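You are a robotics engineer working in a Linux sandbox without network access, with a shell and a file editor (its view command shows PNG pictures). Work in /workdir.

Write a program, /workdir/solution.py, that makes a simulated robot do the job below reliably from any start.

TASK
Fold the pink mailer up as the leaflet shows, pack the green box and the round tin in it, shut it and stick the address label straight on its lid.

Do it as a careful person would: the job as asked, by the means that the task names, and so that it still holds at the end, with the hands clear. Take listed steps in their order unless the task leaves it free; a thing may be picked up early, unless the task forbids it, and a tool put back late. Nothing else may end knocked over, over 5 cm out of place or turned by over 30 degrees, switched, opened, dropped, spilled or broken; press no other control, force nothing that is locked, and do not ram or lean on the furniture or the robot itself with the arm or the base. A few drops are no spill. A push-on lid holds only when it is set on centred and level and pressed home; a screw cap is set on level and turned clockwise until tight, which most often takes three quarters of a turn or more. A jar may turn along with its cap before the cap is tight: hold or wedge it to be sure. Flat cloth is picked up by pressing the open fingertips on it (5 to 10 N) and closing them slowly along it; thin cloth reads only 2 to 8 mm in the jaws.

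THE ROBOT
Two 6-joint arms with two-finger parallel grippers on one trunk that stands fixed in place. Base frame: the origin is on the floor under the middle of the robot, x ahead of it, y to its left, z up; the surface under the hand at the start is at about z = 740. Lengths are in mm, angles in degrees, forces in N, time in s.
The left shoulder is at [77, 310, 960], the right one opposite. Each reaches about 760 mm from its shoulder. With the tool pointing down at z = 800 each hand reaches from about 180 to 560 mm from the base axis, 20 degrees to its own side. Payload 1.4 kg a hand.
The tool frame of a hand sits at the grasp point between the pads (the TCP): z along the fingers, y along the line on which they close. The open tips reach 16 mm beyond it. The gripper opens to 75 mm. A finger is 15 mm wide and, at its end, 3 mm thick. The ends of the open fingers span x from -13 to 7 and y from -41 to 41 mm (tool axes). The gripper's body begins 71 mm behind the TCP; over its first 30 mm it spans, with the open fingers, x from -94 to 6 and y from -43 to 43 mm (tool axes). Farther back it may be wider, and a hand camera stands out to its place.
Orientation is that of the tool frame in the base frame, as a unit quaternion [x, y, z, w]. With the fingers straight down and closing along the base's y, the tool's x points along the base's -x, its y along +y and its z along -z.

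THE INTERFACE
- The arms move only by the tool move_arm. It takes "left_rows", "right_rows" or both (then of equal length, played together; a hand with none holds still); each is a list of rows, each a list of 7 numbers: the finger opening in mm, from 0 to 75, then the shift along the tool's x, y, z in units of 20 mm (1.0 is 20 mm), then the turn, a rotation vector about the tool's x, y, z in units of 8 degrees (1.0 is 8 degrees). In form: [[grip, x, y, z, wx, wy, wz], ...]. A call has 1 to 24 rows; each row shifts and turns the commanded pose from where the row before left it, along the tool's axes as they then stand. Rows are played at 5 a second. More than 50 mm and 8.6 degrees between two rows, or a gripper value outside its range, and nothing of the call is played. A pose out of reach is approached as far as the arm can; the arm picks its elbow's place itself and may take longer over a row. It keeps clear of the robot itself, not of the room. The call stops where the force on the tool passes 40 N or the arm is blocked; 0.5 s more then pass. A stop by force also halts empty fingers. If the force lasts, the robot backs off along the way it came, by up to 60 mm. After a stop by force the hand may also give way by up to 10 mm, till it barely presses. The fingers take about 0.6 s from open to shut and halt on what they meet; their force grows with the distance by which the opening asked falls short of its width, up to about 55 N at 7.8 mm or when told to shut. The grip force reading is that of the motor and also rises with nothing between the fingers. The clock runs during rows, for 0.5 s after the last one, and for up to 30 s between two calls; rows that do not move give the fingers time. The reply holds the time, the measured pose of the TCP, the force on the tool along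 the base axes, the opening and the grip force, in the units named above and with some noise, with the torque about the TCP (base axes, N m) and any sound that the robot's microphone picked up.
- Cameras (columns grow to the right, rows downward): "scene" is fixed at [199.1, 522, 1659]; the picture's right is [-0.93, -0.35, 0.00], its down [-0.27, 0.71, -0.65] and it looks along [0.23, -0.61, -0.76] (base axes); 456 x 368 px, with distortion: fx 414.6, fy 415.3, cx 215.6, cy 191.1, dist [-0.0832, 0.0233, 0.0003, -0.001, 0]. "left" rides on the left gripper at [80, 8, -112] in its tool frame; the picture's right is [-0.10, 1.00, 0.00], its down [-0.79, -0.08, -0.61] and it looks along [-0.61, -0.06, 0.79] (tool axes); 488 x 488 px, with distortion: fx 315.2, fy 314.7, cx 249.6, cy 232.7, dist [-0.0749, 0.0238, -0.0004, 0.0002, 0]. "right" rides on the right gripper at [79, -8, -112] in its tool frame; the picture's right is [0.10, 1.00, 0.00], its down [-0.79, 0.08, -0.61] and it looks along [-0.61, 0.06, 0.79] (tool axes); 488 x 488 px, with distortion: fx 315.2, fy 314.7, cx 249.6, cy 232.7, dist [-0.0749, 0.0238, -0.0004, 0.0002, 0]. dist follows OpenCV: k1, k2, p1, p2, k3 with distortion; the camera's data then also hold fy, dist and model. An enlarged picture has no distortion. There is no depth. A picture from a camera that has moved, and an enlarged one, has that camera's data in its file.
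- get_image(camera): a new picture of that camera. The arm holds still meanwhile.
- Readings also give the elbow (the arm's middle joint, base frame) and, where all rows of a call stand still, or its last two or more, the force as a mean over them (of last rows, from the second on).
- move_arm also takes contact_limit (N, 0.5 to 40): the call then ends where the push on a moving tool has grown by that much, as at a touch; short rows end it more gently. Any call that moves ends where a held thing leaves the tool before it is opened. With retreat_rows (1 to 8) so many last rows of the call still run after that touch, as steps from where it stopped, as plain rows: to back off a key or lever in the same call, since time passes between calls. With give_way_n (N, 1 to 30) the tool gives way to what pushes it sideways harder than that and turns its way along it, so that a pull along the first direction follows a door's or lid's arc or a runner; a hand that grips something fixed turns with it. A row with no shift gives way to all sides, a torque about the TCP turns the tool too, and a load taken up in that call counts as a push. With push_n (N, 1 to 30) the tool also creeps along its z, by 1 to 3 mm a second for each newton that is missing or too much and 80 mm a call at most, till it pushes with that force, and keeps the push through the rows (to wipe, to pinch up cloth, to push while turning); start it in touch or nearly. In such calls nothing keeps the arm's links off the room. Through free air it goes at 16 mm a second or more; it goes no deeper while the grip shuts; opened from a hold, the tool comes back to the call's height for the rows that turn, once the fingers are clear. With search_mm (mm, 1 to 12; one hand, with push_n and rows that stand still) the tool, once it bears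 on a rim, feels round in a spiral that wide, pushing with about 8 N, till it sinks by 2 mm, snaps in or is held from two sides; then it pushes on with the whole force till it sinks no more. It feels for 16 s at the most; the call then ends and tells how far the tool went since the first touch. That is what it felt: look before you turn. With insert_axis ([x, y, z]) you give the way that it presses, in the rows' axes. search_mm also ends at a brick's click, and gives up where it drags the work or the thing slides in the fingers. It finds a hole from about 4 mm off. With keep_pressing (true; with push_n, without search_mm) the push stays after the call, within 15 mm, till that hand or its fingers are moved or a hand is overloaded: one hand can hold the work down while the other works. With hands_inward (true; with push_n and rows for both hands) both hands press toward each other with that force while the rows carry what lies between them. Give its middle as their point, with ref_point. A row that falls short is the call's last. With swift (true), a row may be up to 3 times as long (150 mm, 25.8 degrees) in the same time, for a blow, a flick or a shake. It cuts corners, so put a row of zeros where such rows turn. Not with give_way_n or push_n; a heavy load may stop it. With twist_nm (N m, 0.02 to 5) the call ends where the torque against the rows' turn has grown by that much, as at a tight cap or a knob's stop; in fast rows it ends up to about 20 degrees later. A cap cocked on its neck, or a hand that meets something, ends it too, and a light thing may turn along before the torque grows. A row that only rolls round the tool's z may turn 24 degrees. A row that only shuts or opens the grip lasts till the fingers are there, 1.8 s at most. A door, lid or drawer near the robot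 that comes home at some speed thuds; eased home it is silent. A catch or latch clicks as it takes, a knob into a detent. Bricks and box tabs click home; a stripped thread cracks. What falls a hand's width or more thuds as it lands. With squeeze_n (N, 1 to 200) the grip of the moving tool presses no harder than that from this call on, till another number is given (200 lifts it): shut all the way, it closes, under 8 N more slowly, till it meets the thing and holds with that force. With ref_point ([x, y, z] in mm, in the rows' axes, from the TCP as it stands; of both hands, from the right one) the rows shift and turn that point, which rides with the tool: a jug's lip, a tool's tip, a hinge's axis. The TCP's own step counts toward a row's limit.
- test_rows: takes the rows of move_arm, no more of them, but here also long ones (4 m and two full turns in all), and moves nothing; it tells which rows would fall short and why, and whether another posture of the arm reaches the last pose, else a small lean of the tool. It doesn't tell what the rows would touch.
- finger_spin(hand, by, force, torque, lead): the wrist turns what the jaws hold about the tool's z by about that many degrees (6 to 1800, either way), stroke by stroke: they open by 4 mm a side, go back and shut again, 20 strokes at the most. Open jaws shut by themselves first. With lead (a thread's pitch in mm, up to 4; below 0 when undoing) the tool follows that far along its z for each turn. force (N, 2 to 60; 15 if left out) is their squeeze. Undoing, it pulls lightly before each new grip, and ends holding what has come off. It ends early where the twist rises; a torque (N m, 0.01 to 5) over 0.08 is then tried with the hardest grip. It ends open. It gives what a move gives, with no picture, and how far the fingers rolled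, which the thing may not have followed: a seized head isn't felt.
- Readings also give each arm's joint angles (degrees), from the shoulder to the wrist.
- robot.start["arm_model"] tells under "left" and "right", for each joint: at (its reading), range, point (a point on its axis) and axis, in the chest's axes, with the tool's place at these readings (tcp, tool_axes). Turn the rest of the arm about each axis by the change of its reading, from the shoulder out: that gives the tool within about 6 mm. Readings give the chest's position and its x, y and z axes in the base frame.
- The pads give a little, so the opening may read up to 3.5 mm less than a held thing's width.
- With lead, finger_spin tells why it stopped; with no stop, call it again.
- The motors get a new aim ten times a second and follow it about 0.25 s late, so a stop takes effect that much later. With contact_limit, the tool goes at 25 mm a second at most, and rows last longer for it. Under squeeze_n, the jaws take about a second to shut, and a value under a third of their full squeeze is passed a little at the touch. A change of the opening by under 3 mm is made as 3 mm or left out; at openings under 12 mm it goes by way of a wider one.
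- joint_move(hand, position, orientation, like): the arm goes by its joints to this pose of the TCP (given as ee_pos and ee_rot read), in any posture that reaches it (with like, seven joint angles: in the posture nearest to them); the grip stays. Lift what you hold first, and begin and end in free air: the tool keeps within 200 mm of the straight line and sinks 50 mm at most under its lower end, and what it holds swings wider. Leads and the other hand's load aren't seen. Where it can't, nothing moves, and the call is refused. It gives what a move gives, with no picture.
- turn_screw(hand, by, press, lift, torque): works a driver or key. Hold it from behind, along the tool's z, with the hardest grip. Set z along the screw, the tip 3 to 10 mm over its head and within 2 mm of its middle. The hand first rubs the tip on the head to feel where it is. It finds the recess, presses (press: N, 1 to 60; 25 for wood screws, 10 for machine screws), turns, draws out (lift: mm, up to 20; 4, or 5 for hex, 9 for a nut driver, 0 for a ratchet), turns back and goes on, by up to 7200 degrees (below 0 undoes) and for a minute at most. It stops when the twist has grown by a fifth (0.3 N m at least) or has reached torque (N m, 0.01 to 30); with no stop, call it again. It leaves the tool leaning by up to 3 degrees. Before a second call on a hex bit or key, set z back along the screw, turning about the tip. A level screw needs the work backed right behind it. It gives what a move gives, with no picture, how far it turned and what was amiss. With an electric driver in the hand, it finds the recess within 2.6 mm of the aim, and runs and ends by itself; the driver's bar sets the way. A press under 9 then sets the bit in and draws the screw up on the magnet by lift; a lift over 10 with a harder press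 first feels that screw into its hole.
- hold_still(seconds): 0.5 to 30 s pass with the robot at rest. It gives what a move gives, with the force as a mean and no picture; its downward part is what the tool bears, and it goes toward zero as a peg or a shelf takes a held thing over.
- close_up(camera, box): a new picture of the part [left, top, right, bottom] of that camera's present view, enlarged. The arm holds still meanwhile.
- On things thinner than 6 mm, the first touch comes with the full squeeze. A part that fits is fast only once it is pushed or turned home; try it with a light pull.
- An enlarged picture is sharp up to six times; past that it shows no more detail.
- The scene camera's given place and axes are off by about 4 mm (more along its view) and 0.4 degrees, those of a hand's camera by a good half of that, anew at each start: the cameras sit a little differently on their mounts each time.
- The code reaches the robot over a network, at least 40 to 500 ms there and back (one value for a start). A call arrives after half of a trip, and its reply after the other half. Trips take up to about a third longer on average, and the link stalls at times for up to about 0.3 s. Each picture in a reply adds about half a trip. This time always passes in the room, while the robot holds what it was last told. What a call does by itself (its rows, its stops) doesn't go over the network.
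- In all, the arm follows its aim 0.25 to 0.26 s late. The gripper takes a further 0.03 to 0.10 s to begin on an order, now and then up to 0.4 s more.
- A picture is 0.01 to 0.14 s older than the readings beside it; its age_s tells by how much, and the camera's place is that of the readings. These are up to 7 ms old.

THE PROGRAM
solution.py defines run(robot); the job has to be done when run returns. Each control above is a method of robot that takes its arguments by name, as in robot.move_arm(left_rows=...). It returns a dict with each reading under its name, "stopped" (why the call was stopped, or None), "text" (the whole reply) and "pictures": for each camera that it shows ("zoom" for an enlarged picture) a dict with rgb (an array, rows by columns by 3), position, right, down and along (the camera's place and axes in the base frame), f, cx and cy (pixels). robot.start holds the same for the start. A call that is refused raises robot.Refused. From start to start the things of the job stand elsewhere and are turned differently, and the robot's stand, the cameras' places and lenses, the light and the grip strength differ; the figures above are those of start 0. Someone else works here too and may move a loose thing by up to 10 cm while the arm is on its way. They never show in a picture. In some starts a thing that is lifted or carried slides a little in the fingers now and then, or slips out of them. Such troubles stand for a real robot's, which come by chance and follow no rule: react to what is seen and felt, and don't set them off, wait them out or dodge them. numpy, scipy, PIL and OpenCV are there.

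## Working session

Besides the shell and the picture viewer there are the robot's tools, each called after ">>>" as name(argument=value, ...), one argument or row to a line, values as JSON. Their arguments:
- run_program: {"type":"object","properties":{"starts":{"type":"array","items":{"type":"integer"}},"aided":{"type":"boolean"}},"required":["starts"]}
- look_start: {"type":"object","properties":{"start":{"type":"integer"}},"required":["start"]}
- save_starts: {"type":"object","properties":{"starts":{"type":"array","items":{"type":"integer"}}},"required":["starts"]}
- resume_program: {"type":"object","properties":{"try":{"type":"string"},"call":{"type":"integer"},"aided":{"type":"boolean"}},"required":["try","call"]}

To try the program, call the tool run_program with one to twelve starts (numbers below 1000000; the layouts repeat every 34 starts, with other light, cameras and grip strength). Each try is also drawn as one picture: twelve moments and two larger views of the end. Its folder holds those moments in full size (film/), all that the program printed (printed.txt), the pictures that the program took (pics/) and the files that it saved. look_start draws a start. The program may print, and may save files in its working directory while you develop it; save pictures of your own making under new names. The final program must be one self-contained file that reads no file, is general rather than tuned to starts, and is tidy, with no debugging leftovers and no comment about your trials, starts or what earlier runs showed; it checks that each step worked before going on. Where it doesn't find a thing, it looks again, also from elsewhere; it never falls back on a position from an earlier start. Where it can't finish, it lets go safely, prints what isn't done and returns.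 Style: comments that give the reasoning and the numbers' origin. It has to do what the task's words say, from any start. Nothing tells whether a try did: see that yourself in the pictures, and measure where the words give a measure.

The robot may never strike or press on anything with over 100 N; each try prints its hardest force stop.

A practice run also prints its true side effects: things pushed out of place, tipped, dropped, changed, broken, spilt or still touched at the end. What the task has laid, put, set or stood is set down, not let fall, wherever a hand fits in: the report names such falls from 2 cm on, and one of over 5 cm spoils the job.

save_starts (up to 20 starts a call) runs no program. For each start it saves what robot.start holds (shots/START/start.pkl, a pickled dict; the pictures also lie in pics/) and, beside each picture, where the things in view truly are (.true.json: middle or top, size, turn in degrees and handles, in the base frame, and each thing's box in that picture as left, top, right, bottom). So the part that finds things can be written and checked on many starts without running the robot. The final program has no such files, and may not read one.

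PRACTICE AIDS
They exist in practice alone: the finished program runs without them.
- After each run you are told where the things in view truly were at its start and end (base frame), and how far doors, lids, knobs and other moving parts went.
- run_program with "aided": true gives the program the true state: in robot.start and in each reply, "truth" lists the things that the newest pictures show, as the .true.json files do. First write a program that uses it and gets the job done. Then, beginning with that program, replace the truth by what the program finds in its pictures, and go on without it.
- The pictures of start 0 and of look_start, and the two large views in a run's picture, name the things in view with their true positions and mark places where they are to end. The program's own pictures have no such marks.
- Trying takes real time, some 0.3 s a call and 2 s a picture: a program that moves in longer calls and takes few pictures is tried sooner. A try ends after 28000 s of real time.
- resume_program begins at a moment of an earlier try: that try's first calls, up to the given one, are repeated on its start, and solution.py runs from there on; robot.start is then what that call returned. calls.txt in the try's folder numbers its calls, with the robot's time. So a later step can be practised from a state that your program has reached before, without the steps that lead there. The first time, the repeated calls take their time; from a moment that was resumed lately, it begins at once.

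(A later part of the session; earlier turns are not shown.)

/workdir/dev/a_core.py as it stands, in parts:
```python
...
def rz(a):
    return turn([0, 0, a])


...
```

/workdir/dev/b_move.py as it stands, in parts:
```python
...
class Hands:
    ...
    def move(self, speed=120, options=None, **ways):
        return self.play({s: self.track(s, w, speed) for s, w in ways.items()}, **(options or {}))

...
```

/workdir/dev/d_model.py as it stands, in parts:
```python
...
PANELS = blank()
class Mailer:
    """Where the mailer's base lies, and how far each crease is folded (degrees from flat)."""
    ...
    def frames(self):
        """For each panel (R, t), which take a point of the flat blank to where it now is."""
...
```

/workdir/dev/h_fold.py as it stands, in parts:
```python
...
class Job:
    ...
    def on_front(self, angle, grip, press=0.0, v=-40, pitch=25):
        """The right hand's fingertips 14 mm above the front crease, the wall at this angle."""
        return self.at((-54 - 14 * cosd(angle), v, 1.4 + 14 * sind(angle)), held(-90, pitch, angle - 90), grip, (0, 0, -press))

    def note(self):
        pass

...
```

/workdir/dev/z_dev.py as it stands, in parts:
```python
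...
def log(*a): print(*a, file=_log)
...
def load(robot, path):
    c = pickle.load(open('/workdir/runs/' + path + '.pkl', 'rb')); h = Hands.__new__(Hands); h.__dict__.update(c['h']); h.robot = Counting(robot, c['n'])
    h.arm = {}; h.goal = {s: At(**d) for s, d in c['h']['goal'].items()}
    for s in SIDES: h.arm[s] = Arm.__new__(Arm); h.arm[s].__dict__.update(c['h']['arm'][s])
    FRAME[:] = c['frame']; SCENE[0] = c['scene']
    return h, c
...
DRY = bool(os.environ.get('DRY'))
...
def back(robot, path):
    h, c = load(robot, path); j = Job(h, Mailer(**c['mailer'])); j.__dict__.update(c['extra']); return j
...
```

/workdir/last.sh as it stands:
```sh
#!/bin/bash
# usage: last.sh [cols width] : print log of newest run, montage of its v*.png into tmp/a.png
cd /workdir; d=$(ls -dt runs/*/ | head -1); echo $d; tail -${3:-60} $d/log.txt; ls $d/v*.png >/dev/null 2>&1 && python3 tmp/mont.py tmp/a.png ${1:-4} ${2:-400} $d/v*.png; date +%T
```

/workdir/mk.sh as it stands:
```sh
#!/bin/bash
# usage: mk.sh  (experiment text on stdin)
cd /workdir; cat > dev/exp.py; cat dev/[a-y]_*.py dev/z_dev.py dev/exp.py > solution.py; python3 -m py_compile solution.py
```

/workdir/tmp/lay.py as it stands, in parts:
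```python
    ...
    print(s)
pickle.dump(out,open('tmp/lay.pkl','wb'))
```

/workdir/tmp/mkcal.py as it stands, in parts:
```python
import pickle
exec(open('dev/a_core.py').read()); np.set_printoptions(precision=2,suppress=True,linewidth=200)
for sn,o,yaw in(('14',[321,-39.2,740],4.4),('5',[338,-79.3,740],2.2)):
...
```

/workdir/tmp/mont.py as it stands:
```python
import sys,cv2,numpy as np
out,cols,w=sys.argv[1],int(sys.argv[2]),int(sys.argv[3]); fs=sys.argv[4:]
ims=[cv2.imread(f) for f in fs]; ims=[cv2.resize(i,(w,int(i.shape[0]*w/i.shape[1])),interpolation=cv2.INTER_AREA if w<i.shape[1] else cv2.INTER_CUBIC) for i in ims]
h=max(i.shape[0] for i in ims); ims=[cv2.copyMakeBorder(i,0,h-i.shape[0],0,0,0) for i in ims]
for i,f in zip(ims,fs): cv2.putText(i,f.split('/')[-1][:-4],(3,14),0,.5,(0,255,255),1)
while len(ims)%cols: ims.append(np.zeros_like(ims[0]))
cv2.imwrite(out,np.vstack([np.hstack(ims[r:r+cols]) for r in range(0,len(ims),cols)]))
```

View /workdir/tmp/a.png

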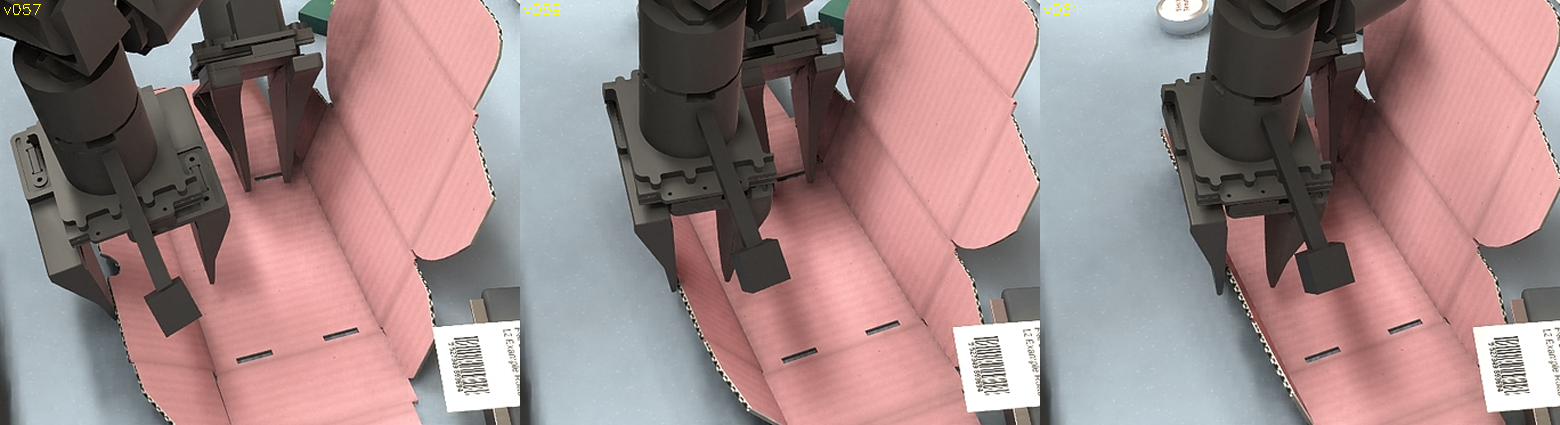

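View /workdir/runs/036_start5/film.png

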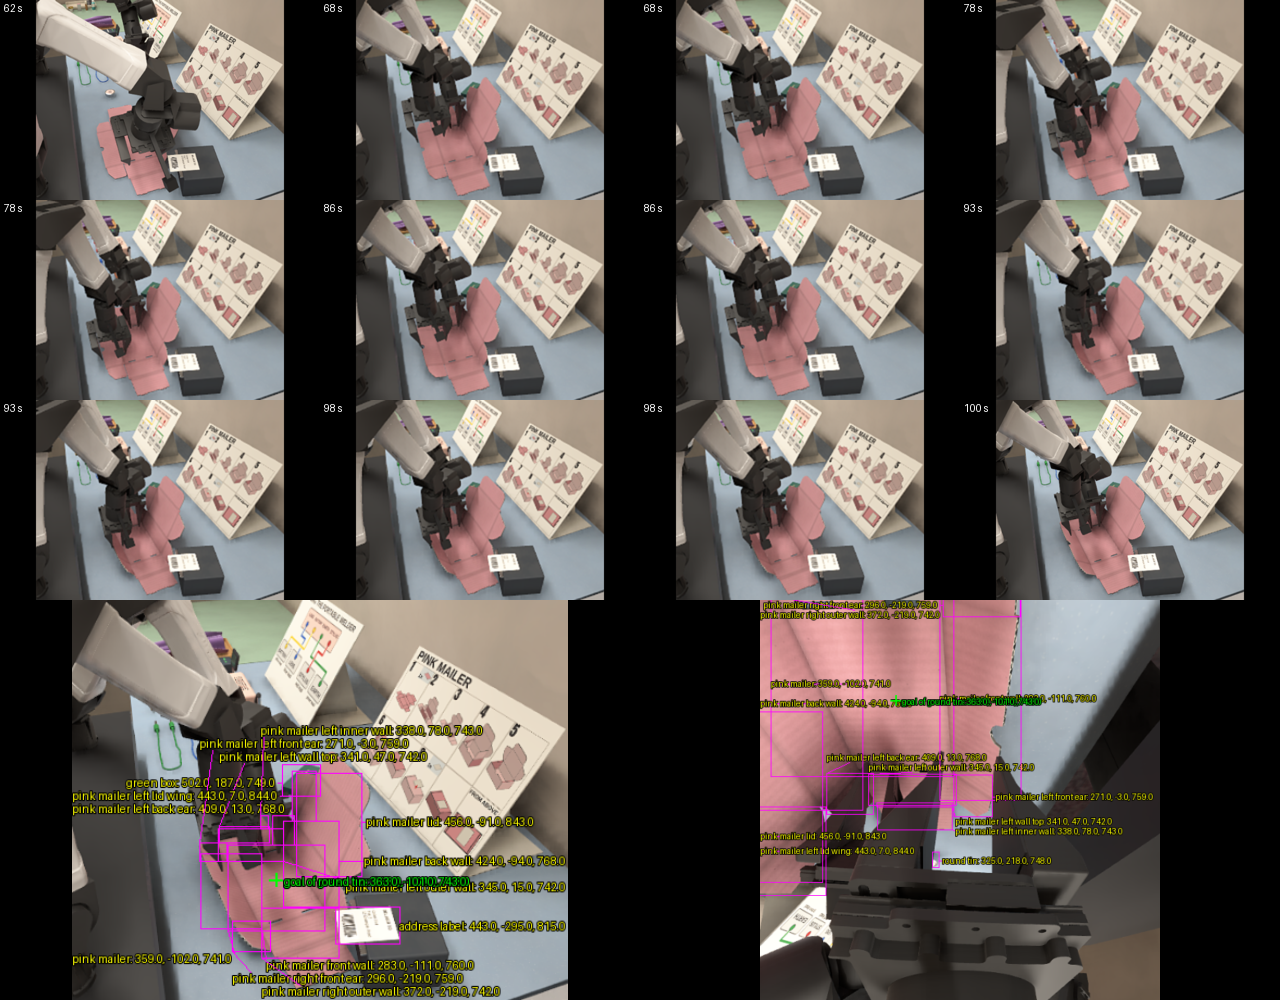

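```bash
cd /workdir && for r in 021 022 032; do echo == $r; grep -B2 -A6 "F=1[23][0-9]" runs/${r}_start5/log.txt | cut -c1-170 | head -24; done; sed -n '/^def run/,$p' runs/034_start5/solution.py; grep -v "^#.. [0-9.]* [LR] " runs/034_start5/log.txt | tail -12
```

```text
== 021
#41 92.7 R at [-56.8 -30.4  14.7] d [-2.8 -0.4 -0.7] r [-0.2  0.6  0.3] F [0.4 0.  0.5] w 2.2 g 38.5 
#42 94.7 R at [-41.7 -29.5   8.8] d [ 2.4  0.5 -2.5] r [ 0.1 -1.3  0.5] F [-8.  -3.7  6.8] w 2.2 g 38.5 
#43   >> M[401.0, -56.0, 741.0] -2.0 tilt 0 F=134 Lbe=1
#44 97.7 R at [-68.7 -30.6  14.2] d [ 0.3 -0.6 -1.2] r [-0.3  0.3 -0.1] F [ 3.6  2.1 -1.8] w 75.0 g 0.0 
#45   >> M[404.0, -55.0, 741.0] -3.0 tilt 0 F=67 Lbe=1
SAVED s2 call 45
== 022
#46 102.9 R at [-57.2 -31.1  12.8] d [-3.2 -1.1 -2.6] r [-0.6  0.6  0.1] F [-0.   0.3  0.4] w 2.1 g 50.1 
#47 104.7 R at [-44.4 -30.8   8.4] d [ 0.6 -0.8 -3.7] r [-0.3 -1.   0.8] F [-9.2 -1.7  9. ] w 2.1 g 50.6 
#48   >> M[403.0, -55.0, 741.0] -3.0 tilt 0 F=129 Lbe=1
#50   >> M[403.0, -55.0, 741.0] -3.0 tilt 0 F=129 Lbe=1
#51 139.4 R at [-68.  -28.9  16.9] d [1.  1.1 1.5] r [ 0.3 -0.2 -0.1] F [-3.  -1.6  1.3] w 75.0 g 0.0 
#52   >> M[404.0, -56.0, 742.0] -5.0 tilt 0 F=75 Lbe=1
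SAVED s3 call 52
#53 145.0 R at [-53.1 -29.5  39.7] d [ 0.9  0.5 -1.7] r [ 0.  -0.   0.1] F [ 0.8  0.9 -0.1] w 2.6 g 47.6 
#54 146.6 R at [-32.2 -29.9  33.1] d [ 1.8  0.1 -3. ] r [-0.1 -1.   0.5] F [-7.2 -3.1  6. ] w 2.6 g 48.3 
#55   >> M[404.0, -58.0, 741.0] -4.0 tilt 0 F=119 Lbe=1
--
#57   >> M[407.0, -58.0, 741.0] -4.0 tilt 0 F=114 Lbe=1
#58 151.0 R at [-10.1 -32.8  13.1] d [-20.9  -2.8   7.6] r [ 0.   5.9 -0.5] F [ 1.  -0.3 19.7] w 50.7 g 1.4 
#59   >> M[407.0, -58.0, 741.0] -4.0 tilt 0 F=138 Rfe=-4 Lfe=-4 Lbe=1
#60 154.6 R at [-44.4 -28.8  38.3] d [-0.4  1.2 -0.2] r [-0.2  0.5  0.2] F [ 2.8  1.5 -1. ] w 50.4 g 0.1 
#61   >> M[417.0, -60.0, 742.0] -7.0 tilt 0 F=79 Rfe=-1 Lfe=-1 Lbe=1
SAVED s4 call 61
== 032
#23   >> M[368.0, -72.0, 749.0] 2.0 tilt 6 F=79 B=5 Lbe=1
#24 59.8 R at [-28.9 -26.2  18.1] d [14.7  3.8  7.3] r [ 0.1 -4.9  1.4] F [-9.3 -2.5 12.5] w 2.6 g 51.5 
#25   >> M[382.0, -69.0, 750.0] 3.0 tilt 9 F=122 B=9 Lo=1 Lbe=1
SAVED s0 call 25
#26 62.2 R at [-57.7 -32.9  12.1] d [-2.5 -2.9 -3.2] r [-0.8 -0.   0.1] F [3.1 0.1 0.4] w 2.1 g 51.7 
#27 63.6 R at [-53.4 -30.1  15.4] d [ 1.8 -0.1  0.1] r [-0.4 -1.   0. ] F [-0.1 -0.6 -1.5] w 39.6 g 0.1 
#28   >> M[363.0, -77.0, 742.0] 2.0 tilt 0 F=65 Rbe=1 Lbe=1
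#30   >> M[363.0, -76.0, 742.0] 2.0 tilt 0 F=65 Rbe=1 Lbe=1
#31 71.3 R at [-49.  -27.6  18.2] d [6.2 2.4 2.8] r [ 0.1 -2.1  0.1] F [ 0.1 -0.9  0.2] w 2.1 g 51.4 
#32 73.6 R at [-32.8 -26.2  11.1] d [10.8  3.8  0.3] r [ 0.5 -3.8  0.4] F [-5.3 -4.   9.7] w 2.1 g 50.5 
#33   >> M[368.0, -72.0, 741.0] 3.0 tilt 0 F=134 Rbe=1 Lbe=1
#35 106.6 R at [-49.5 -25.5  18.4] d [5.7 4.5 3. ] r [ 0.3 -2.2  0.4] F [4.5 2.3 0.7] w 2.1 g 51.0 
#36 108.0 R at [-51.9 -27.5  17.8] d [3.3 2.5 2.4] r [ 0.1 -1.6  0.1] F [ 0.4  0.1 -0.9] w 40.0 g 0.1 
#37   >> M[368.0, -72.0, 742.0] 3.0 tilt 0 F=80 Rbe=1 Lbe=1
#39   >> M[368.0, -72.0, 742.0] 3.0 tilt 0 F=80 Rbe=1 Lbe=1
#40 116.0 R at [-50.8 -26.7  18. ] d [4.4 3.3 2.7] r [ 0.3 -1.9  0.1] F [ 0.1 -0.3 -0.1] w 2.1 g 50.7 
def run(robot):
    j=back(robot,'033_start5/s2'); h=j.hands
    h.move(left=[lid(j,88,97,45,100,(-1,0,0),-21,90),lid(j,88,97,45,62,(-1,0,0),-21,90)],speed=60); j.note()
    h.move(left=[lid(j,90,93,20,62,off=-8)]+[lid(j,90,92,0)]*4,speed=60); j.note()
    h.move(left=[lid(j,90,90,0,push=(-1,0,-9),M=130)],speed=60); j.note()
    h.move(right=[At(h.pose('right')[0]+[0,0,3]),j.at((-20,-70,50)),j.at((-20,-230,140))]); j.note(); keep(j,'s0')
    h.move(left=[lid(j,B,B,0,push=(0,0,-9),M=130+(B-90)*2) for B in (100,110,120)],speed=60); j.note()
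    h.move(left=[lid(j,B,B,0,push=(0,0,-10),M=130+(B-90)*3) for B in (130,138)],speed=60); j.note()
    h.move(left=[lid(j,B,B,0,push=(0,0,-(B-70)/7),M=(B-80)*3) for B in (125,110,95)],speed=60); j.note()
    h.move(left=[lid(j,88,88,0,shift=(25,0,0))],speed=60); j.note(); keep(j,'s1')
    h.move(left=[lid(j,88,88,50,shift=(25,0,0))]*3+[lid(j,88,88,50,shift=(25,0,0),out=100)]); j.look(); keep(j,'s2')
#29   >> M[334.0, -78.0, 741.0] 4.0 tilt 0 Lw=2 lid=15 Lbe=9 B=76 tuck=-1
#31   >> M[334.0, -78.0, 741.0] 4.0 tilt 0 Lw=2 lid=15 Lbe=9 tuck=-1 B=76
SAVED s0 call 31
#33   >> M[324.0, -89.0, 742.0] 0.0 tilt 0 Lw=4 lid=14 Lbe=8 tuck=-1 Lt=1 B=106
    TIGHT body -17 arms 99
    ! left hand out of reach, approached as far as the arm can: row 3 (row 3: the arm would meet the robot's body; short by 8.0 mm and 4.0 degrees)
#36   >> M[328.0, -93.0, 741.0] -1.0 tilt 0 Lw=2 lid=3 Lbe=1 tuck=-1 Lt=1 B=128
#38   >> M[328.0, -94.0, 745.0] -3.0 tilt 2 Lw=6 lid=1 Lbe=6 tuck=-1 Lo=2 B=95 Lt=1
#40   >> M[351.0, -102.0, 750.0] -1.0 tilt 4 Lw=4 lid=3 Lbe=6 tuck=-1 B=84 Lo=2 Lt=1
SAVED s1 call 40
#42   >> M[348.0, -98.0, 741.0] 1.0 tilt 0 Lw=5 tuck=-1 Lbe=6 Rbe=-1 lid=1
SAVED s2 call 42
```

```bash
cd /workdir && sed -n '/^def run/,$p' runs/032_start5/solution.py; sed -n '/^def lid(/,/^def run/p' runs/034_start5/solution.py; sed -n '/^def rear(/,$p' runs/033_start5/solution.py; ls runs/032_start5
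```

```text
def run(robot):
    j=job(robot); h=j.hands
    h.move(right=[j.at((-70,-60,120),held(-90,10),75)],left=[park('left')])
    j.raise_front(); keep(j,'s0')
    def rel():
        h.move(right=[j.on_front(85,0,3,-30,20)],speed=50)
        h.move(right=[j.on_front(85,40,0,-30,20)]*3); j.note()
        if not DRY: h.robot.hold_still(seconds=5)
        j.note()
    def again(a,n,t):
        h.move(right=[j.on_front(85,0,0,-30,20)]*5)
        h.move(right=[j.on_front(a,0,n,-30,20)],speed=50); j.note()
        if not DRY: h.robot.hold_still(seconds=t)
    rel(); again(138,8,30); rel(); again(150,8,1); rel(); again(150,12,30); rel()
    keep(j,'s1')
def lid(j,B,L,g,v=62,push=(0,0,0),off=0,plane=None,shift=(0,0,0),out=0,M=0):
    R=held(90,45,(L if plane is None else plane)-90); n=vec(sind(L),0,-cosd(L))
    c=vec(54,v,1.4)+58*w_(B); tip=c+62*w_(L)+n*off
    return j.at(tip+shift-out*R[:,2],R,g,push,cross(vec(54,20,0)-tip,push)+vec(0,-M,0))
def run(robot):
def rear(j,B,L,s,plane,g,v,p,f=0,gap=0,d=86):
    R=held(90,p,plane-90); up=w_(plane); n=vec(sind(plane),0,-cosd(plane))
    e=vec(54,v,1.4)+58*w_(B)+d*w_(L)
    return j.at(e+n*(gap-g/2)-up*s,R,g,(-f,0,0))
def run(robot):
    j=job(robot); h=j.hands
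    a,b=j.hold_base('right',-20,-65,pitch=30)
    h.move(right=a[:1],left=[j.at((70,140,120),held(90,5),75)])
    h.move(right=a[1:]); h.move(right=b,speed=40)
    j.pinch('left','back',(41,79),(109.7,97),90,3,lean=44); expect(j,back=10); j.look(); keep(j,'s0')
    B0=j.mailer.folds['back']; s0=144*sind(B0)
    w=rear(j,B0,B0,s0,88,75,121,32,gap=7)
    h.move(left=[At(w.tip+[0,0,60],w.R,75),At(w.tip+[0,0,12])]); h.move(left=[At(w.tip-[0,0,3]),At(w.tip-[0,0,1])],speed=40); j.note()
    h.move(left=[rear(j,B0,B0,s0-2,88,75,121,32,f=1.5)],speed=40); j.note(); keep(j,'s1')
    def P_(B):
        fl=22*min(B-B0,33)/33+0.16*max(B-B0-33,0)
        return rear(j,B,B+fl,np.interp(B,[B0,B0+5,30,55],[s0-2,s0+3,s0+5,32]),88,np.interp(B,[35,65],[75,45]),np.interp(B,[20,50],[121,100]),np.interp(B,[20,50],[32,45]),f=1.5)
    for lo,hi in ((B0+2,26),(28,47),(50,71)):
        h.move(left=[P_(B) for B in np.arange(lo,hi,4.)],speed=60); j.note()
    keep(j,'s2')
calls.txt
film
film.png
log.txt
pics
printed.txt
s0.pkl
solution.py
v011.png
v013.png
v018.png
v020.png
v023.png
v025.png
v028.png
v030.png
v033.png
v037.png
v039.png
```

```bash
cd /workdir && ./mk.sh <<'E'
def run(robot):
    j=back(robot,'032_start5/s0'); h=j.hands
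    def rel(tag):
        h.move(right=[j.on_front(85,0,3,-30,20)],speed=50)
        h.move(right=[j.on_front(85,40,0,-30,20)]*3); log(tag); j.look()
    def again(a,n,t):
        h.move(right=[j.on_front(85,0,0,-30,20)]*5)
        h.move(right=[j.on_front(a,0,n,-30,20)],speed=50); j.note()
        while t>0 and not DRY: h.robot.hold_still(seconds=min(t,30)); t-=30
    rel('first')
    for t in (0,0,10,30,120):
        again(138,8,t); rel(f'held {t}')
E
```

```text
(no output)
```

>>> resume_program(
  try="runs/032_start5",
  call=25,
  aided=true,
)

```text
start 5: the program crashed; ended at 100 s after 23 calls; force stops 0; side effects: mo mailer front is still touched; picture: runs/037_start5/film.png
truly, at the start (base frame, mm): pink mailer middle [338.0, -79.0, 741.0], turned -88.0 degrees; green box middle [502.0, 187.0, 749.0], turned -137.0 degrees; pink mailer inside top [342.0, -79.0, 743.0], turned -88.0 degrees; round tin middle [325.0, 218.0, 748.0], turned -100.0 degrees; address label middle [443.0, -295.0, 815.0], turned -103.0 degrees; pink mailer left front ear middle [252.0, 26.0, 741.0], turned to -0.0 degrees (shut 90.0, open 0.0); pink mailer left wall top middle [332.0, 70.0, 741.0], turned to 0.0 degrees (shut 90.0, open 0.0); pink mailer left inner wall middle [331.0, 102.0, 741.0], turned to 0.0 degrees (shut 90.0, open 0.0); pink mailer left outer wall middle [333.0, 38.0, 741.0], turned to -0.0 degrees (shut 90.0, open 0.0); pink mailer right front ear middle [260.0, -191.0, 741.0], turned to -0.0 degrees (shut 90.0, open 0.0); pink mailer right outer wall middle [342.0, -197.0, 741.0], turned to -0.0 degrees (shut 90.0, open 0.0); pink mailer front wall middle [255.0, -82.0, 741.0], turned to 0.0 degrees (shut 90.0, open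 0.0); pink mailer right wall top middle [343.0, -229.0, 741.0], turned to 0.0 degrees (shut 90.0, open 0.0); pink mailer left back ear middle [415.0, 32.0, 741.0], turned to 0.0 degrees (shut 90.0, open 0.0); pink mailer right inner wall middle [344.0, -261.0, 741.0], turned to 0.0 degrees (shut 90.0, open 0.0); pink mailer right back ear middle [423.0, -185.0, 741.0], turned to 0.0 degrees (shut 90.0, open 0.0)
truly, at the end (base frame, mm): pink mailer middle [386.0, -57.0, 742.0], turned -88.0 degrees; green box middle [502.0, 187.0, 749.0], turned -137.0 degrees; pink mailer inside top [390.0, -57.0, 743.0], turned -88.0 degrees; round tin middle [325.0, 218.0, 748.0], turned -100.0 degrees; address label middle [443.0, -295.0, 815.0], turned -103.0 degrees; pink mailer front wall middle [329.0, -59.0, 771.0], turned to 82.8 degrees (shut 90.0, open 0.0); pink mailer right front ear middle [332.0, -167.0, 769.0], turned to -0.6 degrees (shut 90.0, open 0.0); pink mailer right outer wall middle [390.0, -174.0, 742.0], turned to 0.1 degrees (shut 90.0, open 0.0); pink mailer right wall top middle [391.0, -207.0, 742.0], turned to 0.3 degrees (shut 90.0, open 0.0); pink mailer left front ear middle [325.0, 50.0, 770.0], turned to -0.7 degrees (shut 90.0, open 0.0); pink mailer back wall middle [469.0, -54.0, 742.0], turned to 0.2 degrees (shut 90.0, open 0.0); pink mailer right inner wall middle [392.0, -239.0, 742.0], turned to 0.1 degrees (shut 90.0, open 0.0); pink mailer right back ear middle [471.0, -163.0, 742.0], turned to 0.8 degrees (shut 90.0, open 0.0); pink mailer left outer wall middle [382.0, 60.0, 742.0], turned to 0.1 degrees (shut 90.0, open 0.0); pink mailer left wall top middle [381.0, 93.0, 742.0], turned to 0.4 degrees (shut 90.0, open 0.0); pink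 mailer left back ear middle [464.0, 54.0, 742.0], turned to 1.0 degrees (shut 90.0, open 0.0)
truly, parts that move: pink mailer left front ear turns from 90 (shut) to 0 (open) degrees: -0 at the start, -0.7 to -0 on the way, -0.7 at the end; pink mailer left wall top turns from 90 (shut) to 0 (open) degrees: 0 at the start, 0 to 0.6 on the way, 0.4 at the end; pink mailer left inner wall turns from 90 (shut) to 0 (open) degrees: 0 at the start, 0 to 0 on the way, 0 at the end; pink mailer left outer wall turns from 90 (shut) to 0 (open) degrees: -0 at the start, -0 to 0.9 on the way, 0.1 at the end; pink mailer right front ear turns from 90 (shut) to 0 (open) degrees: -0 at the start, -0.6 to -0 on the way, -0.6 at the end; pink mailer right outer wall turns from 90 (shut) to 0 (open) degrees: -0 at the start, -0 to 0.9 on the way, 0.1 at the end; pink mailer front wall turns from 90 (shut) to 0 (open) degrees: 0 at the start, 0 to 134.8 on the way, 82.8 at the end; pink mailer right wall top turns from 90 (shut) to 0 (open) degrees: 0 at the start, -0.2 to 0.5 on the way, 0.3 at the end
Traceback (most recent call last):
  File "solution.py", line 677, in run
    again(138,8,t); rel(f'held {t}')
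    ~~~~~^^^^^^^^^
  File "solution.py", line 673, in again
    h.move(right=[j.on_front(a,0,n,-30,20)],speed=50); j.note()
    ~~~~~~^^^^^^^^^^^^^^^^^^^^^^^^^^^^^^^^^^^^^^^^^^^
  File "solution.py", line 240, in move
    return self.play({s: self.track(s, w, speed) for s, w in ways.items()}, **(options or {}))
                         ~~~~~~~~~~^^^^^^^^^^^^^
  File "solution.py", line 207, in track
    raise Failed(f"the {side} arm cannot reach {np.round(at.tip)} ({np.round(q)})")
<run_path>.Failed: the right arm cannot reach [338. -93. 751.] ([ 27.  72.  56.  89.  58. -72.])
```

```bash
cd /workdir && ./last.sh 4 400 | grep -v " R at" | cut -c1-150
```

```text
runs/037_start5/
first
#28   >> M[364.0, -76.0, 742.0] 2.0 tilt 0 F=65 Rbe=1 Lbe=1
#31   >> M[369.0, -72.0, 741.0] 2.0 tilt 0 F=134 Rbe=1 Lbe=1
    NEAR R front:-4 
held 0
#34   >> M[370.0, -73.0, 742.0] 2.0 tilt 0 F=70 Rbe=1 Lbe=1
#37   >> M[374.0, -68.0, 741.0] 2.0 tilt 0 F=135 Rbe=1 Lbe=1
    NEAR R front:-3 
held 0
#40   >> M[375.0, -68.0, 742.0] 2.0 tilt 0 F=74 Rbe=1 Lbe=1
#43   >> M[381.0, -61.0, 741.0] 2.0 tilt 0 F=135 Rbe=1 Lbe=1
    NEAR R front:-2 
held 10
#47   >> M[381.0, -61.0, 742.0] 2.0 tilt 0 F=80 Lfe=-1 Rbe=1 Lbe=1
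13:58:01
```

```bash
cd /workdir && ./mk.sh <<'E'
def run(robot):
    j=back(robot,'032_start5/s0'); h=j.hands
    def rel(tag):
        h.move(right=[j.on_front(88,0,3,-30,20)],speed=50)
        h.move(right=[j.on_front(88,40,0,-30,20)]*3); log(tag); j.note()
    def again(a,n,t):
        h.move(right=[j.on_front(88,0,0,-30,20)]*5)
        h.move(right=[j.on_front(a,0,n,-30,20)],speed=50); j.note()
        while t>0 and not DRY: h.robot.hold_still(seconds=min(t,30)); t-=30
    try:
        rel('first')
        for t in (120,0,0,0,0,0,0,120,0):
            again(138,8,t); rel(f'held {t}')
        h.robot.hold_still(seconds=30); h.robot.hold_still(seconds=30); j.note()
    except Failed as e: log(e)
E
```

```text
(no output)
```

>>> resume_program(
  try="runs/032_start5",
  call=25,
  aided=true,
)

```text
start 5: the program ran to its end; ended at 443 s after 68 calls; force stops 0; side effects: none; picture: runs/038_start5/film.png
truly, at the start (base frame, mm): pink mailer middle [338.0, -79.0, 741.0], turned -88.0 degrees; green box middle [502.0, 187.0, 749.0], turned -137.0 degrees; pink mailer inside top [342.0, -79.0, 743.0], turned -88.0 degrees; round tin middle [325.0, 218.0, 748.0], turned -100.0 degrees; address label middle [443.0, -295.0, 815.0], turned -103.0 degrees; pink mailer left front ear middle [252.0, 26.0, 741.0], turned to -0.0 degrees (shut 90.0, open 0.0); pink mailer left wall top middle [332.0, 70.0, 741.0], turned to 0.0 degrees (shut 90.0, open 0.0); pink mailer left inner wall middle [331.0, 102.0, 741.0], turned to 0.0 degrees (shut 90.0, open 0.0); pink mailer left outer wall middle [333.0, 38.0, 741.0], turned to -0.0 degrees (shut 90.0, open 0.0); pink mailer right front ear middle [260.0, -191.0, 741.0], turned to -0.0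 degrees (shut 90.0, open 0.0); pink mailer right outer wall middle [342.0, -197.0, 741.0], turned to -0.0 degrees (shut 90.0, open 0.0); pink mailer front wall middle [255.0, -82.0, 741.0], turned to 0.0 degrees (shut 90.0, open 0.0); pink mailer right wall top middle [343.0, -229.0, 741.0], turned to 0.0 degrees (shut 90.0, open 0.0); pink mailer left back ear middle [415.0, 32.0, 741.0], turned to 0.0 degrees (shut 90.0, open 0.0); pink mailer right inner wall middle [344.0, -261.0, 741.0], turned to 0.0 degrees (shut 90.0, open 0.0); pink mailer right back ear middle [423.0, -185.0, 741.0], turned to 0.0 degrees (shut 90.0, open 0.0)
truly, at the end (base frame, mm): pink mailer middle [366.0, -62.0, 742.0], turned -87.0 degrees; green box middle [502.0, 187.0, 749.0], turned -137.0 degrees; pink mailer inside top [370.0, -62.0, 743.0], turned -87.0 degrees; round tin middle [325.0, 218.0, 748.0], turned -100.0 degrees; address label middle [443.0, -295.0, 815.0], turned -103.0 degrees; pink mailer front wall middle [307.0, -65.0, 770.0], turned to 80.3 degrees (shut 90.0, open 0.0); pink mailer right front ear middle [311.0, -173.0, 769.0], turned to -1.0 degrees (shut 90.0, open 0.0); pink mailer right outer wall middle [371.0, -179.0, 742.0], turned to 0.2 degrees (shut 90.0, open 0.0); pink mailer right wall top middle [372.0, -212.0, 742.0], turned to 0.1 degrees (shut 90.0, open 0.0); pink mailer back wall middle [449.0, -58.0, 741.0], turned to -0.0 degrees (shut 90.0, open 0.0); pink mailer right inner wall middle [374.0, -243.0, 742.0], turned to 0.0 degrees (shut 90.0, open 0.0); pink mailer left front ear middle [302.0, 44.0, 769.0], turned to -1.0 degrees (shut 90.0, open 0.0); pink mailer right back ear middle [452.0, -167.0, 742.0], turned to 0.5 degrees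 (shut 90.0, open 0.0); pink mailer left outer wall middle [361.0, 55.0, 742.0], turned to 0.1 degrees (shut 90.0, open 0.0); pink mailer left wall top middle [359.0, 88.0, 742.0], turned to 0.2 degrees (shut 90.0, open 0.0); pink mailer left back ear middle [442.0, 50.0, 742.0], turned to 0.8 degrees (shut 90.0, open 0.0)
truly, parts that move: pink mailer left front ear turns from 90 (shut) to 0 (open) degrees: -0 at the start, -1 to -0 on the way, -1 at the end; pink mailer left wall top turns from 90 (shut) to 0 (open) degrees: 0 at the start, 0 to 0.4 on the way, 0.2 at the end; pink mailer left inner wall turns from 90 (shut) to 0 (open) degrees: 0 at the start, 0 to 0 on the way, 0 at the end; pink mailer left outer wall turns from 90 (shut) to 0 (open) degrees: -0 at the start, -0 to 0.9 on the way, 0.1 at the end; pink mailer right front ear turns from 90 (shut) to 0 (open) degrees: -0 at the start, -1 to -0 on the way, -1 at the end; pink mailer right outer wall turns from 90 (shut) to 0 (open) degrees: -0 at the start, -0 to 0.9 on the way, 0.2 at the end; pink mailer front wall turns from 90 (shut) to 0 (open) degrees: 0 at the start, 0 to 135 on the way, 80.3 at the end; pink mailer right wall top turns from 90 (shut) to 0 (open) degrees: 0 at the start, -0.2 to 0.2 on the way, 0.1 at the end
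```

```bash
cd /workdir && ./last.sh 4 400 200 | grep -v " R at\|NEAR" | cut -c1-150
```

```text
runs/038_start5/
first
#28   >> M[367.0, -75.0, 742.0] 2.0 tilt 0 F=64 Rbe=1 Lbe=1
#31   >> M[369.0, -71.0, 741.0] 3.0 tilt 0 F=134 Rbe=1 Lbe=1
held 120
#38   >> M[368.0, -72.0, 742.0] 2.0 tilt 0 F=80 Lbe=1
#41   >> M[366.0, -70.0, 741.0] 3.0 tilt 0 F=135 Lbe=1
held 0
#44   >> M[367.0, -71.0, 742.0] 2.0 tilt 0 F=80 Rfe=-1 Lfe=-1 Lbe=1
#47   >> M[367.0, -68.0, 741.0] 3.0 tilt 0 F=135 Rfe=-1 Lfe=-1 Lbe=1
held 0
#50   >> M[368.0, -68.0, 742.0] 2.0 tilt 0 F=80 Rfe=-1 Lfe=-1 Lbe=1
#53   >> M[366.0, -66.0, 741.0] 3.0 tilt 0 F=135 Rfe=-1 Lfe=-1 Lbe=1
held 0
#56   >> M[366.0, -67.0, 742.0] 3.0 tilt 0 F=80 Rfe=-1 Lfe=-1 Lbe=1
#59   >> M[366.0, -64.0, 741.0] 3.0 tilt 0 F=135 Rfe=-1 Lfe=-1 Lbe=1
held 0
#62   >> M[367.0, -65.0, 742.0] 2.0 tilt 0 F=80 Rfe=-1 Lfe=-1 Lbe=1
#65   >> M[366.0, -63.0, 741.0] 3.0 tilt 0 F=135 Rfe=-1 Lfe=-1 Lbe=1
held 0
#68   >> M[366.0, -65.0, 742.0] 3.0 tilt 0 F=80 Rfe=-1 Lfe=-1 Lbe=1
#71   >> M[366.0, -63.0, 741.0] 3.0 tilt 0 F=135 Rfe=-1 Lfe=-1 Lbe=1
held 0
#74   >> M[366.0, -64.0, 742.0] 3.0 tilt 0 F=80 Rfe=-1 Lfe=-1 Lbe=1
#77   >> M[366.0, -61.0, 741.0] 3.0 tilt 0 F=135 Rfe=-1 Lfe=-1 Lbe=1
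held 120
#84   >> M[366.0, -62.0, 742.0] 3.0 tilt 0 F=80 Rfe=-1 Lfe=-1 Lbe=1
#87   >> M[366.0, -60.0, 741.0] 3.0 tilt 0 F=135 Rfe=-1 Lfe=-1 Lbe=1
held 0
#90   >> M[366.0, -62.0, 742.0] 3.0 tilt 0 F=80 Rfe=-1 Lfe=-1 Lbe=1
#93   >> M[366.0, -62.0, 742.0] 3.0 tilt 0 F=80 Rfe=-1 Lfe=-1 Lbe=1
14:21:49
```

```bash
cd /workdir; cat tmp/pre.py; cat tmp/maps.py | head -40; python3 -c "
import pickle,numpy as np
L=pickle.load(open('tmp/lay.pkl','rb'))
import matplotlib
" 2>&1 | tail -1
cat > tmp/t.py <<'E'
import pickle,numpy as np,cv2
exec(open('dev/a_core.py').read()+open('dev/d_model.py').read())
L=pickle.load(open('tmp/lay.pkl','rb')); ims=[]
for n in range(34):
    im=np.full((190,270,3),255,np.uint8); px=lambda p: np.int32(np.c_[(480-np.array(p)[:,1])*.28,(800-np.array(p)[:,0])*.28])
    for x in range(200,800,100): cv2.polylines(im,[px([[x,-500],[x,500]])],0,(225,225,225))
    for y in range(-400,500,100): cv2.polylines(im,[px([[100,y],[800,y]])],0,(225,225,225) if y else (150,150,150))
    d=L[n]; M=Mailer([*d['o'],740],rz(d['yaw']))
    for k,(R,t) in M.frames().items(): cv2.fillPoly(im,[px(PANELS[k][3]@R.T+t)],(200,170,255))
    def rect(c,yaw,a,b,col): cv2.fillPoly(im,[px(np.array([[a,b,0],[a,-b,0],[-a,-b,0],[-a,b,0]])/2@rz(yaw).T+c)],col)
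    rect(*d['green box'],107,42,(0,140,0)); cv2.circle(im,px([d['round tin'][0]])[0].tolist(),6,(120,120,120),-1)
    c,y=d['address label']; rect(c+rz(y)@[0,43,0],y,118,120,(40,40,40)); rect(c,y,60,80,(0,220,220))
    cv2.putText(im,str(n),(2,14),0,.5,(0,0,0)); ims.append(cv2.copyMakeBorder(im,0,1,0,1,0))
ims+=[ims[0]*0]*2
cv2.imwrite('tmp/a.png',np.vstack([np.hstack(ims[i:i+6]) for i in range(0,36,6)]))
E
python3 tmp/t.py
```

```text
import os; os.environ['DRY']='1'; os.chdir('/workdir/tmp/dry')
exec(open('/workdir/solution.py').read())
st=pickle.load(open('/workdir/shots/5/start.pkl','rb'))
class R: start=st; Refused=RuntimeError
h=Hands(Counting(R()))
LAY=[]
for i in range(34):
    T_={}
    for cc in ['scene','left','right']:
        for t in json.load(open(f'/workdir/shots/{i}/pics/000_{cc}.true.json'))['things']: T_[t['name']]=t
    t=T_['pink mailer']; LAY.append((*t['centre'][:2],t['yaw']+90))
def best(s,at):
    sg=1 if s=='left' else -1
    return max((h.arm[s].solve(at.tip-TIP*at.R[:,2],at.R,vec(*q0)) for q0 in((30*sg,30,80,30,90,0),(10*sg,60,60,60,60,-40*sg))),key=lambda r:r[1])
for f in('base0','kin0','vis0'): exec(open(f'dev/{f}.py').read())
import json
outs=[]
for i in range(34):
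    st=pickle.load(open(f'shots/{i}/start.pkl','rb')); p=st['pictures']['scene']; C,c=cam(p)
    T={}
    for cc in ['scene','left','right']:
        for t in json.load(open(f'shots/{i}/pics/000_{cc}.true.json'))['things']: T[t['name']]=t
    S=.3; Y,X=np.meshgrid(np.arange(500,-500,-1/S),np.arange(850,50,-1/S)); m=proj(p,C,c,np.stack([X,Y,0*X+741],-1)).astype('f4')
    im=cv2.remap(p['rgb'],m[...,0],m[...,1],cv2.INTER_LINEAR)
    px=lambda P:np.c_[(500-P[:,1])*S,(850-P[:,0])*S].astype('i4')
    t=T['pink mailer']; cv2.polylines(im,[px(OUT@rz(t['yaw']+90)[:2,:2].T+t['centre'][:2])],True,(255,0,0))
    sq=np.array([[1,1],[1,-1],[-1,-1],[-1,1]])/2
    for n in('green box','round tin'):
        t=T[n]; cv2.polylines(im,[px((sq*t['size'][:2])@rz(t['yaw'])[:2,:2].T+t['centre'][:2])],True,(0,255,0))
    t=T['address label']; cv2.polylines(im,[px((sq*[120,118]+[0,43])@rz(t['yaw'])[:2,:2].T+t['centre'][:2])],True,(255,255,0))
    for x in(200,400,600): cv2.line(im,(0,int((850-x)*S)),(12,int((850-x)*S)),(0,255,255))
    cv2.putText(im,str(i),(3,14),0,.5,(255,255,0),1); outs.append(im)
while len(outs)%6: outs.append(0*im)
cv2.imwrite('tmp/a.png',np.vstack([np.hstack(outs[i:i+6]) for i in range(0,len(outs),6)])[...,::-1])
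ModuleNotFoundError: No module named 'matplotlib'
```

View /workdir/tmp/a.png

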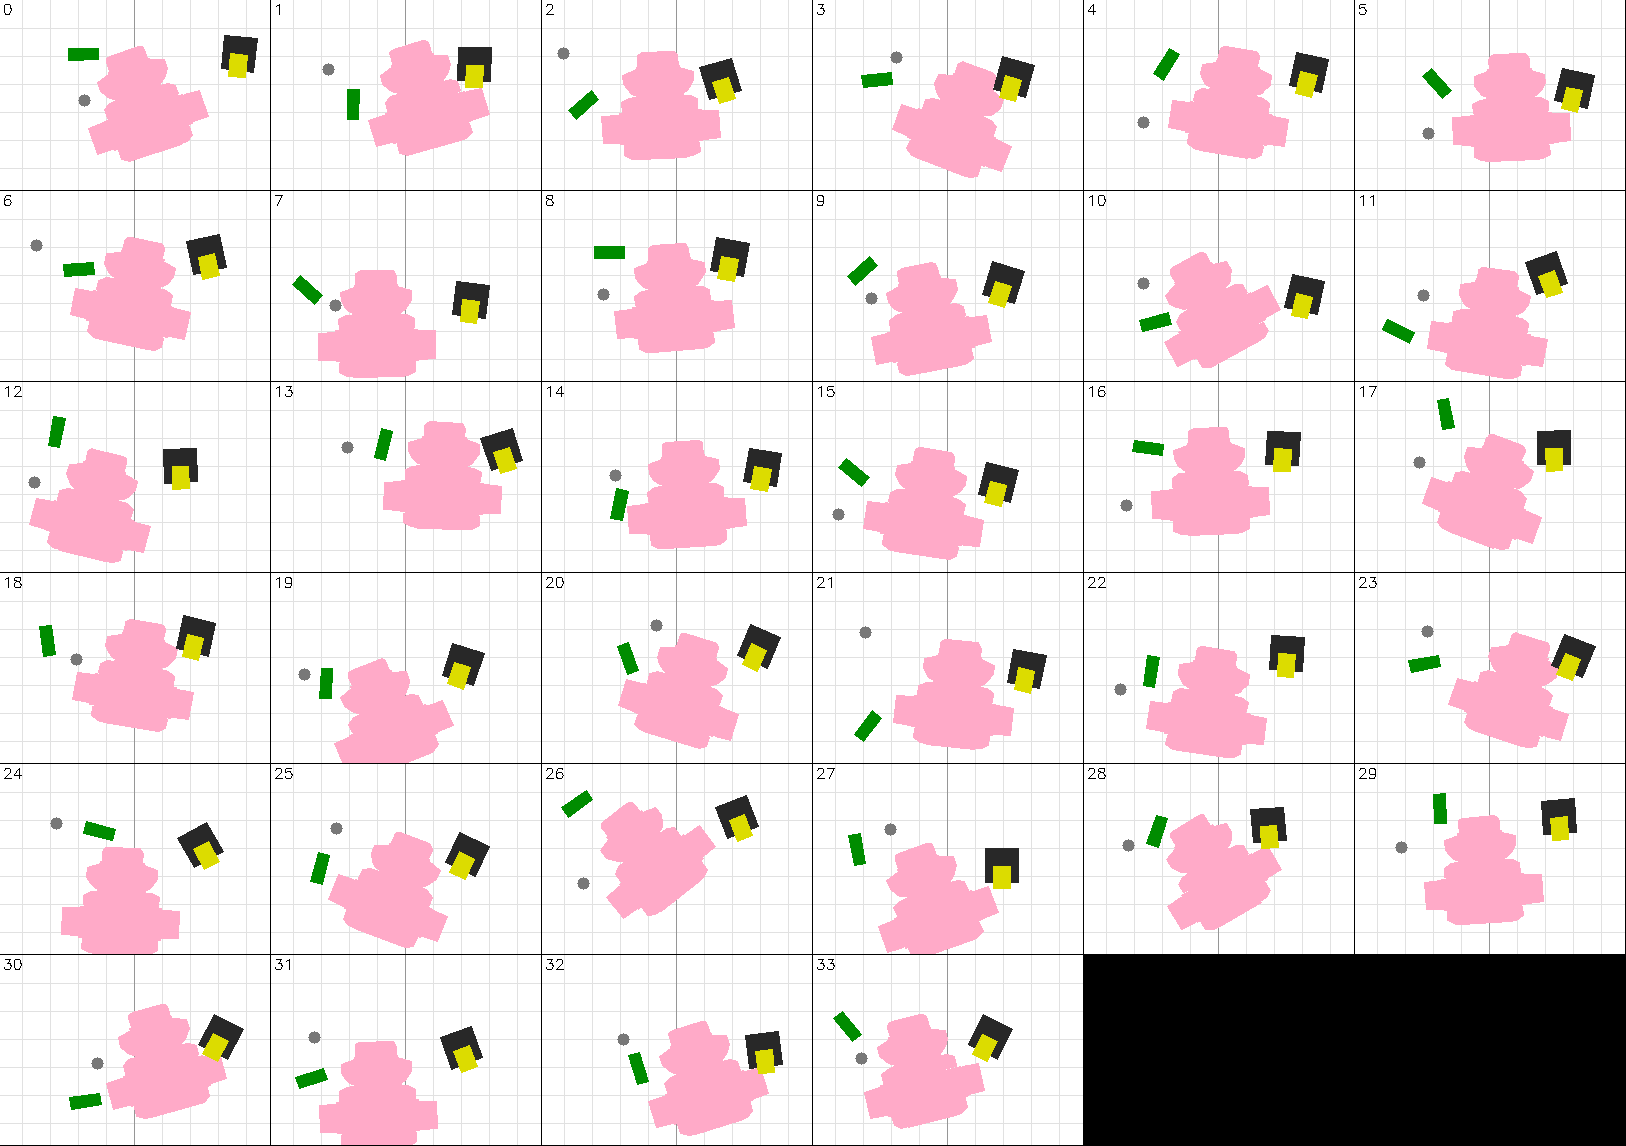

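```bash
cd /workdir && ls -l --time-style=full-iso runs/038_start5/ runs/037_start5 | awk '{print $7,$9}' | cut -c1-8,19- | head -50; tail -5 runs/038_start5/calls.txt | cut -c1-200; ls -l --time-style=full-iso solution.py
```

```text
 
 
00:00:00 calls.txt
13:57:57 film
00:00:00 film.png
13:57:18 log.txt
13:57:13 pics
13:57:18 printed.txt
13:53:43 solution.py
13:55:40 v028.png
13:55:52 v031.png
13:56:03 v034.png
13:56:15 v037.png
13:56:26 v040.png
13:56:38 v043.png
13:57:13 v047.png
 
 
 
00:00:00 calls.txt
14:11:39 film
00:00:00 film.png
14:11:04 log.txt
14:11:04 pics
13:58:35 printed.txt
13:58:35 solution.py
13:58:46 v028.png
13:58:56 v031.png
14:02:22 v038.png
14:02:40 v041.png
14:03:03 v044.png
14:03:20 v047.png
14:03:34 v050.png
14:03:51 v053.png
14:04:00 v056.png
14:04:17 v059.png
14:04:36 v062.png
14:05:20 v065.png
14:05:30 v068.png
14:05:44 v071.png
14:05:57 v074.png
14:06:11 v077.png
14:09:41 v084.png
14:09:59 v087.png
14:10:10 v090.png
14:11:04 v093.png
89 381.7 s move_arm
90 381.8 s close_up
91 412.4 s hold_still
92 443.1 s hold_still
93 443.3 s close_up
-rw-r--r-- 1 agent agent 34031 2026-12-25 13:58:16.511600726 +0000 solution.py
```

```bash
cd /workdir && for d in 005_start14 005_start5 033_start5 036_start5 032_start5; do echo $d; ls -l --time-style=full-iso runs/$d/solution.py runs/$d/log.* runs/$d/printed.txt runs/$d/v*.png 2>/dev/null| awk '{print substr($7,1,8),$9}' | sed 's/runs.*start[0-9]*.//' | sort | tr '\n' ' '; ls -ld --time-style=full-iso runs/$d/film runs/$d/pics runs/$d | awk '{print substr($7,1,8),$9}'; tail -1 runs/$d/calls.txt; done; nproc; uptime
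```

```text
005_start14
10:09:59 solution.py 10:14:29 log.pkl 10:14:29 printed.txt 10:14:43 runs/005_start14
10:14:43 runs/005_start14/film
10:14:23 runs/005_start14/pics
94 121.2 s move_arm
005_start5
10:09:53 solution.py 10:14:28 log.pkl 10:14:28 printed.txt 10:14:43 runs/005_start5
10:14:43 runs/005_start5/film
10:14:23 runs/005_start5/pics
94 125.4 s move_arm
033_start5
13:33:58 solution.py 13:34:01 printed.txt 13:35:02 v010.png 13:35:27 v012.png 13:35:48 v015.png 13:36:08 v017.png 13:36:25 v019.png 13:36:41 v021.png 13:36:59 log.txt 13:36:59 v023.png 13:37:56 runs/033_start5
13:37:56 runs/033_start5/film
13:36:59 runs/033_start5/pics
23 40.4 s close_up
036_start5
13:47:07 solution.py 13:47:08 printed.txt 13:47:18 v045.png 13:47:40 v050.png 13:47:49 v052.png 13:47:55 v055.png 13:47:58 v057.png 13:48:05 v059.png 13:48:11 v061.png 13:48:15 v063.png 13:48:20 log.txt 13:48:20 v065.png 13:48:40 runs/036_start5
13:48:40 runs/036_start5/film
13:48:20 runs/036_start5/pics
65 99.6 s close_up
032_start5
13:23:43 solution.py 13:24:46 v011.png 13:25:03 v013.png 13:25:40 v018.png 13:26:00 v020.png 13:27:01 v023.png 13:27:15 v025.png 13:27:29 v028.png 13:27:42 v030.png 13:27:55 v033.png 13:28:43 v037.png 13:28:52 v039.png 13:28:55 log.txt 13:28:55 printed.txt 13:29:25 runs/032_start5
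13:29:25 runs/032_start5/film
13:28:52 runs/032_start5/pics
40 116.0 s move_arm
2
 14:30:19 up  4:43,  0 users,  load average: 0.00, 0.00, 0.00
```

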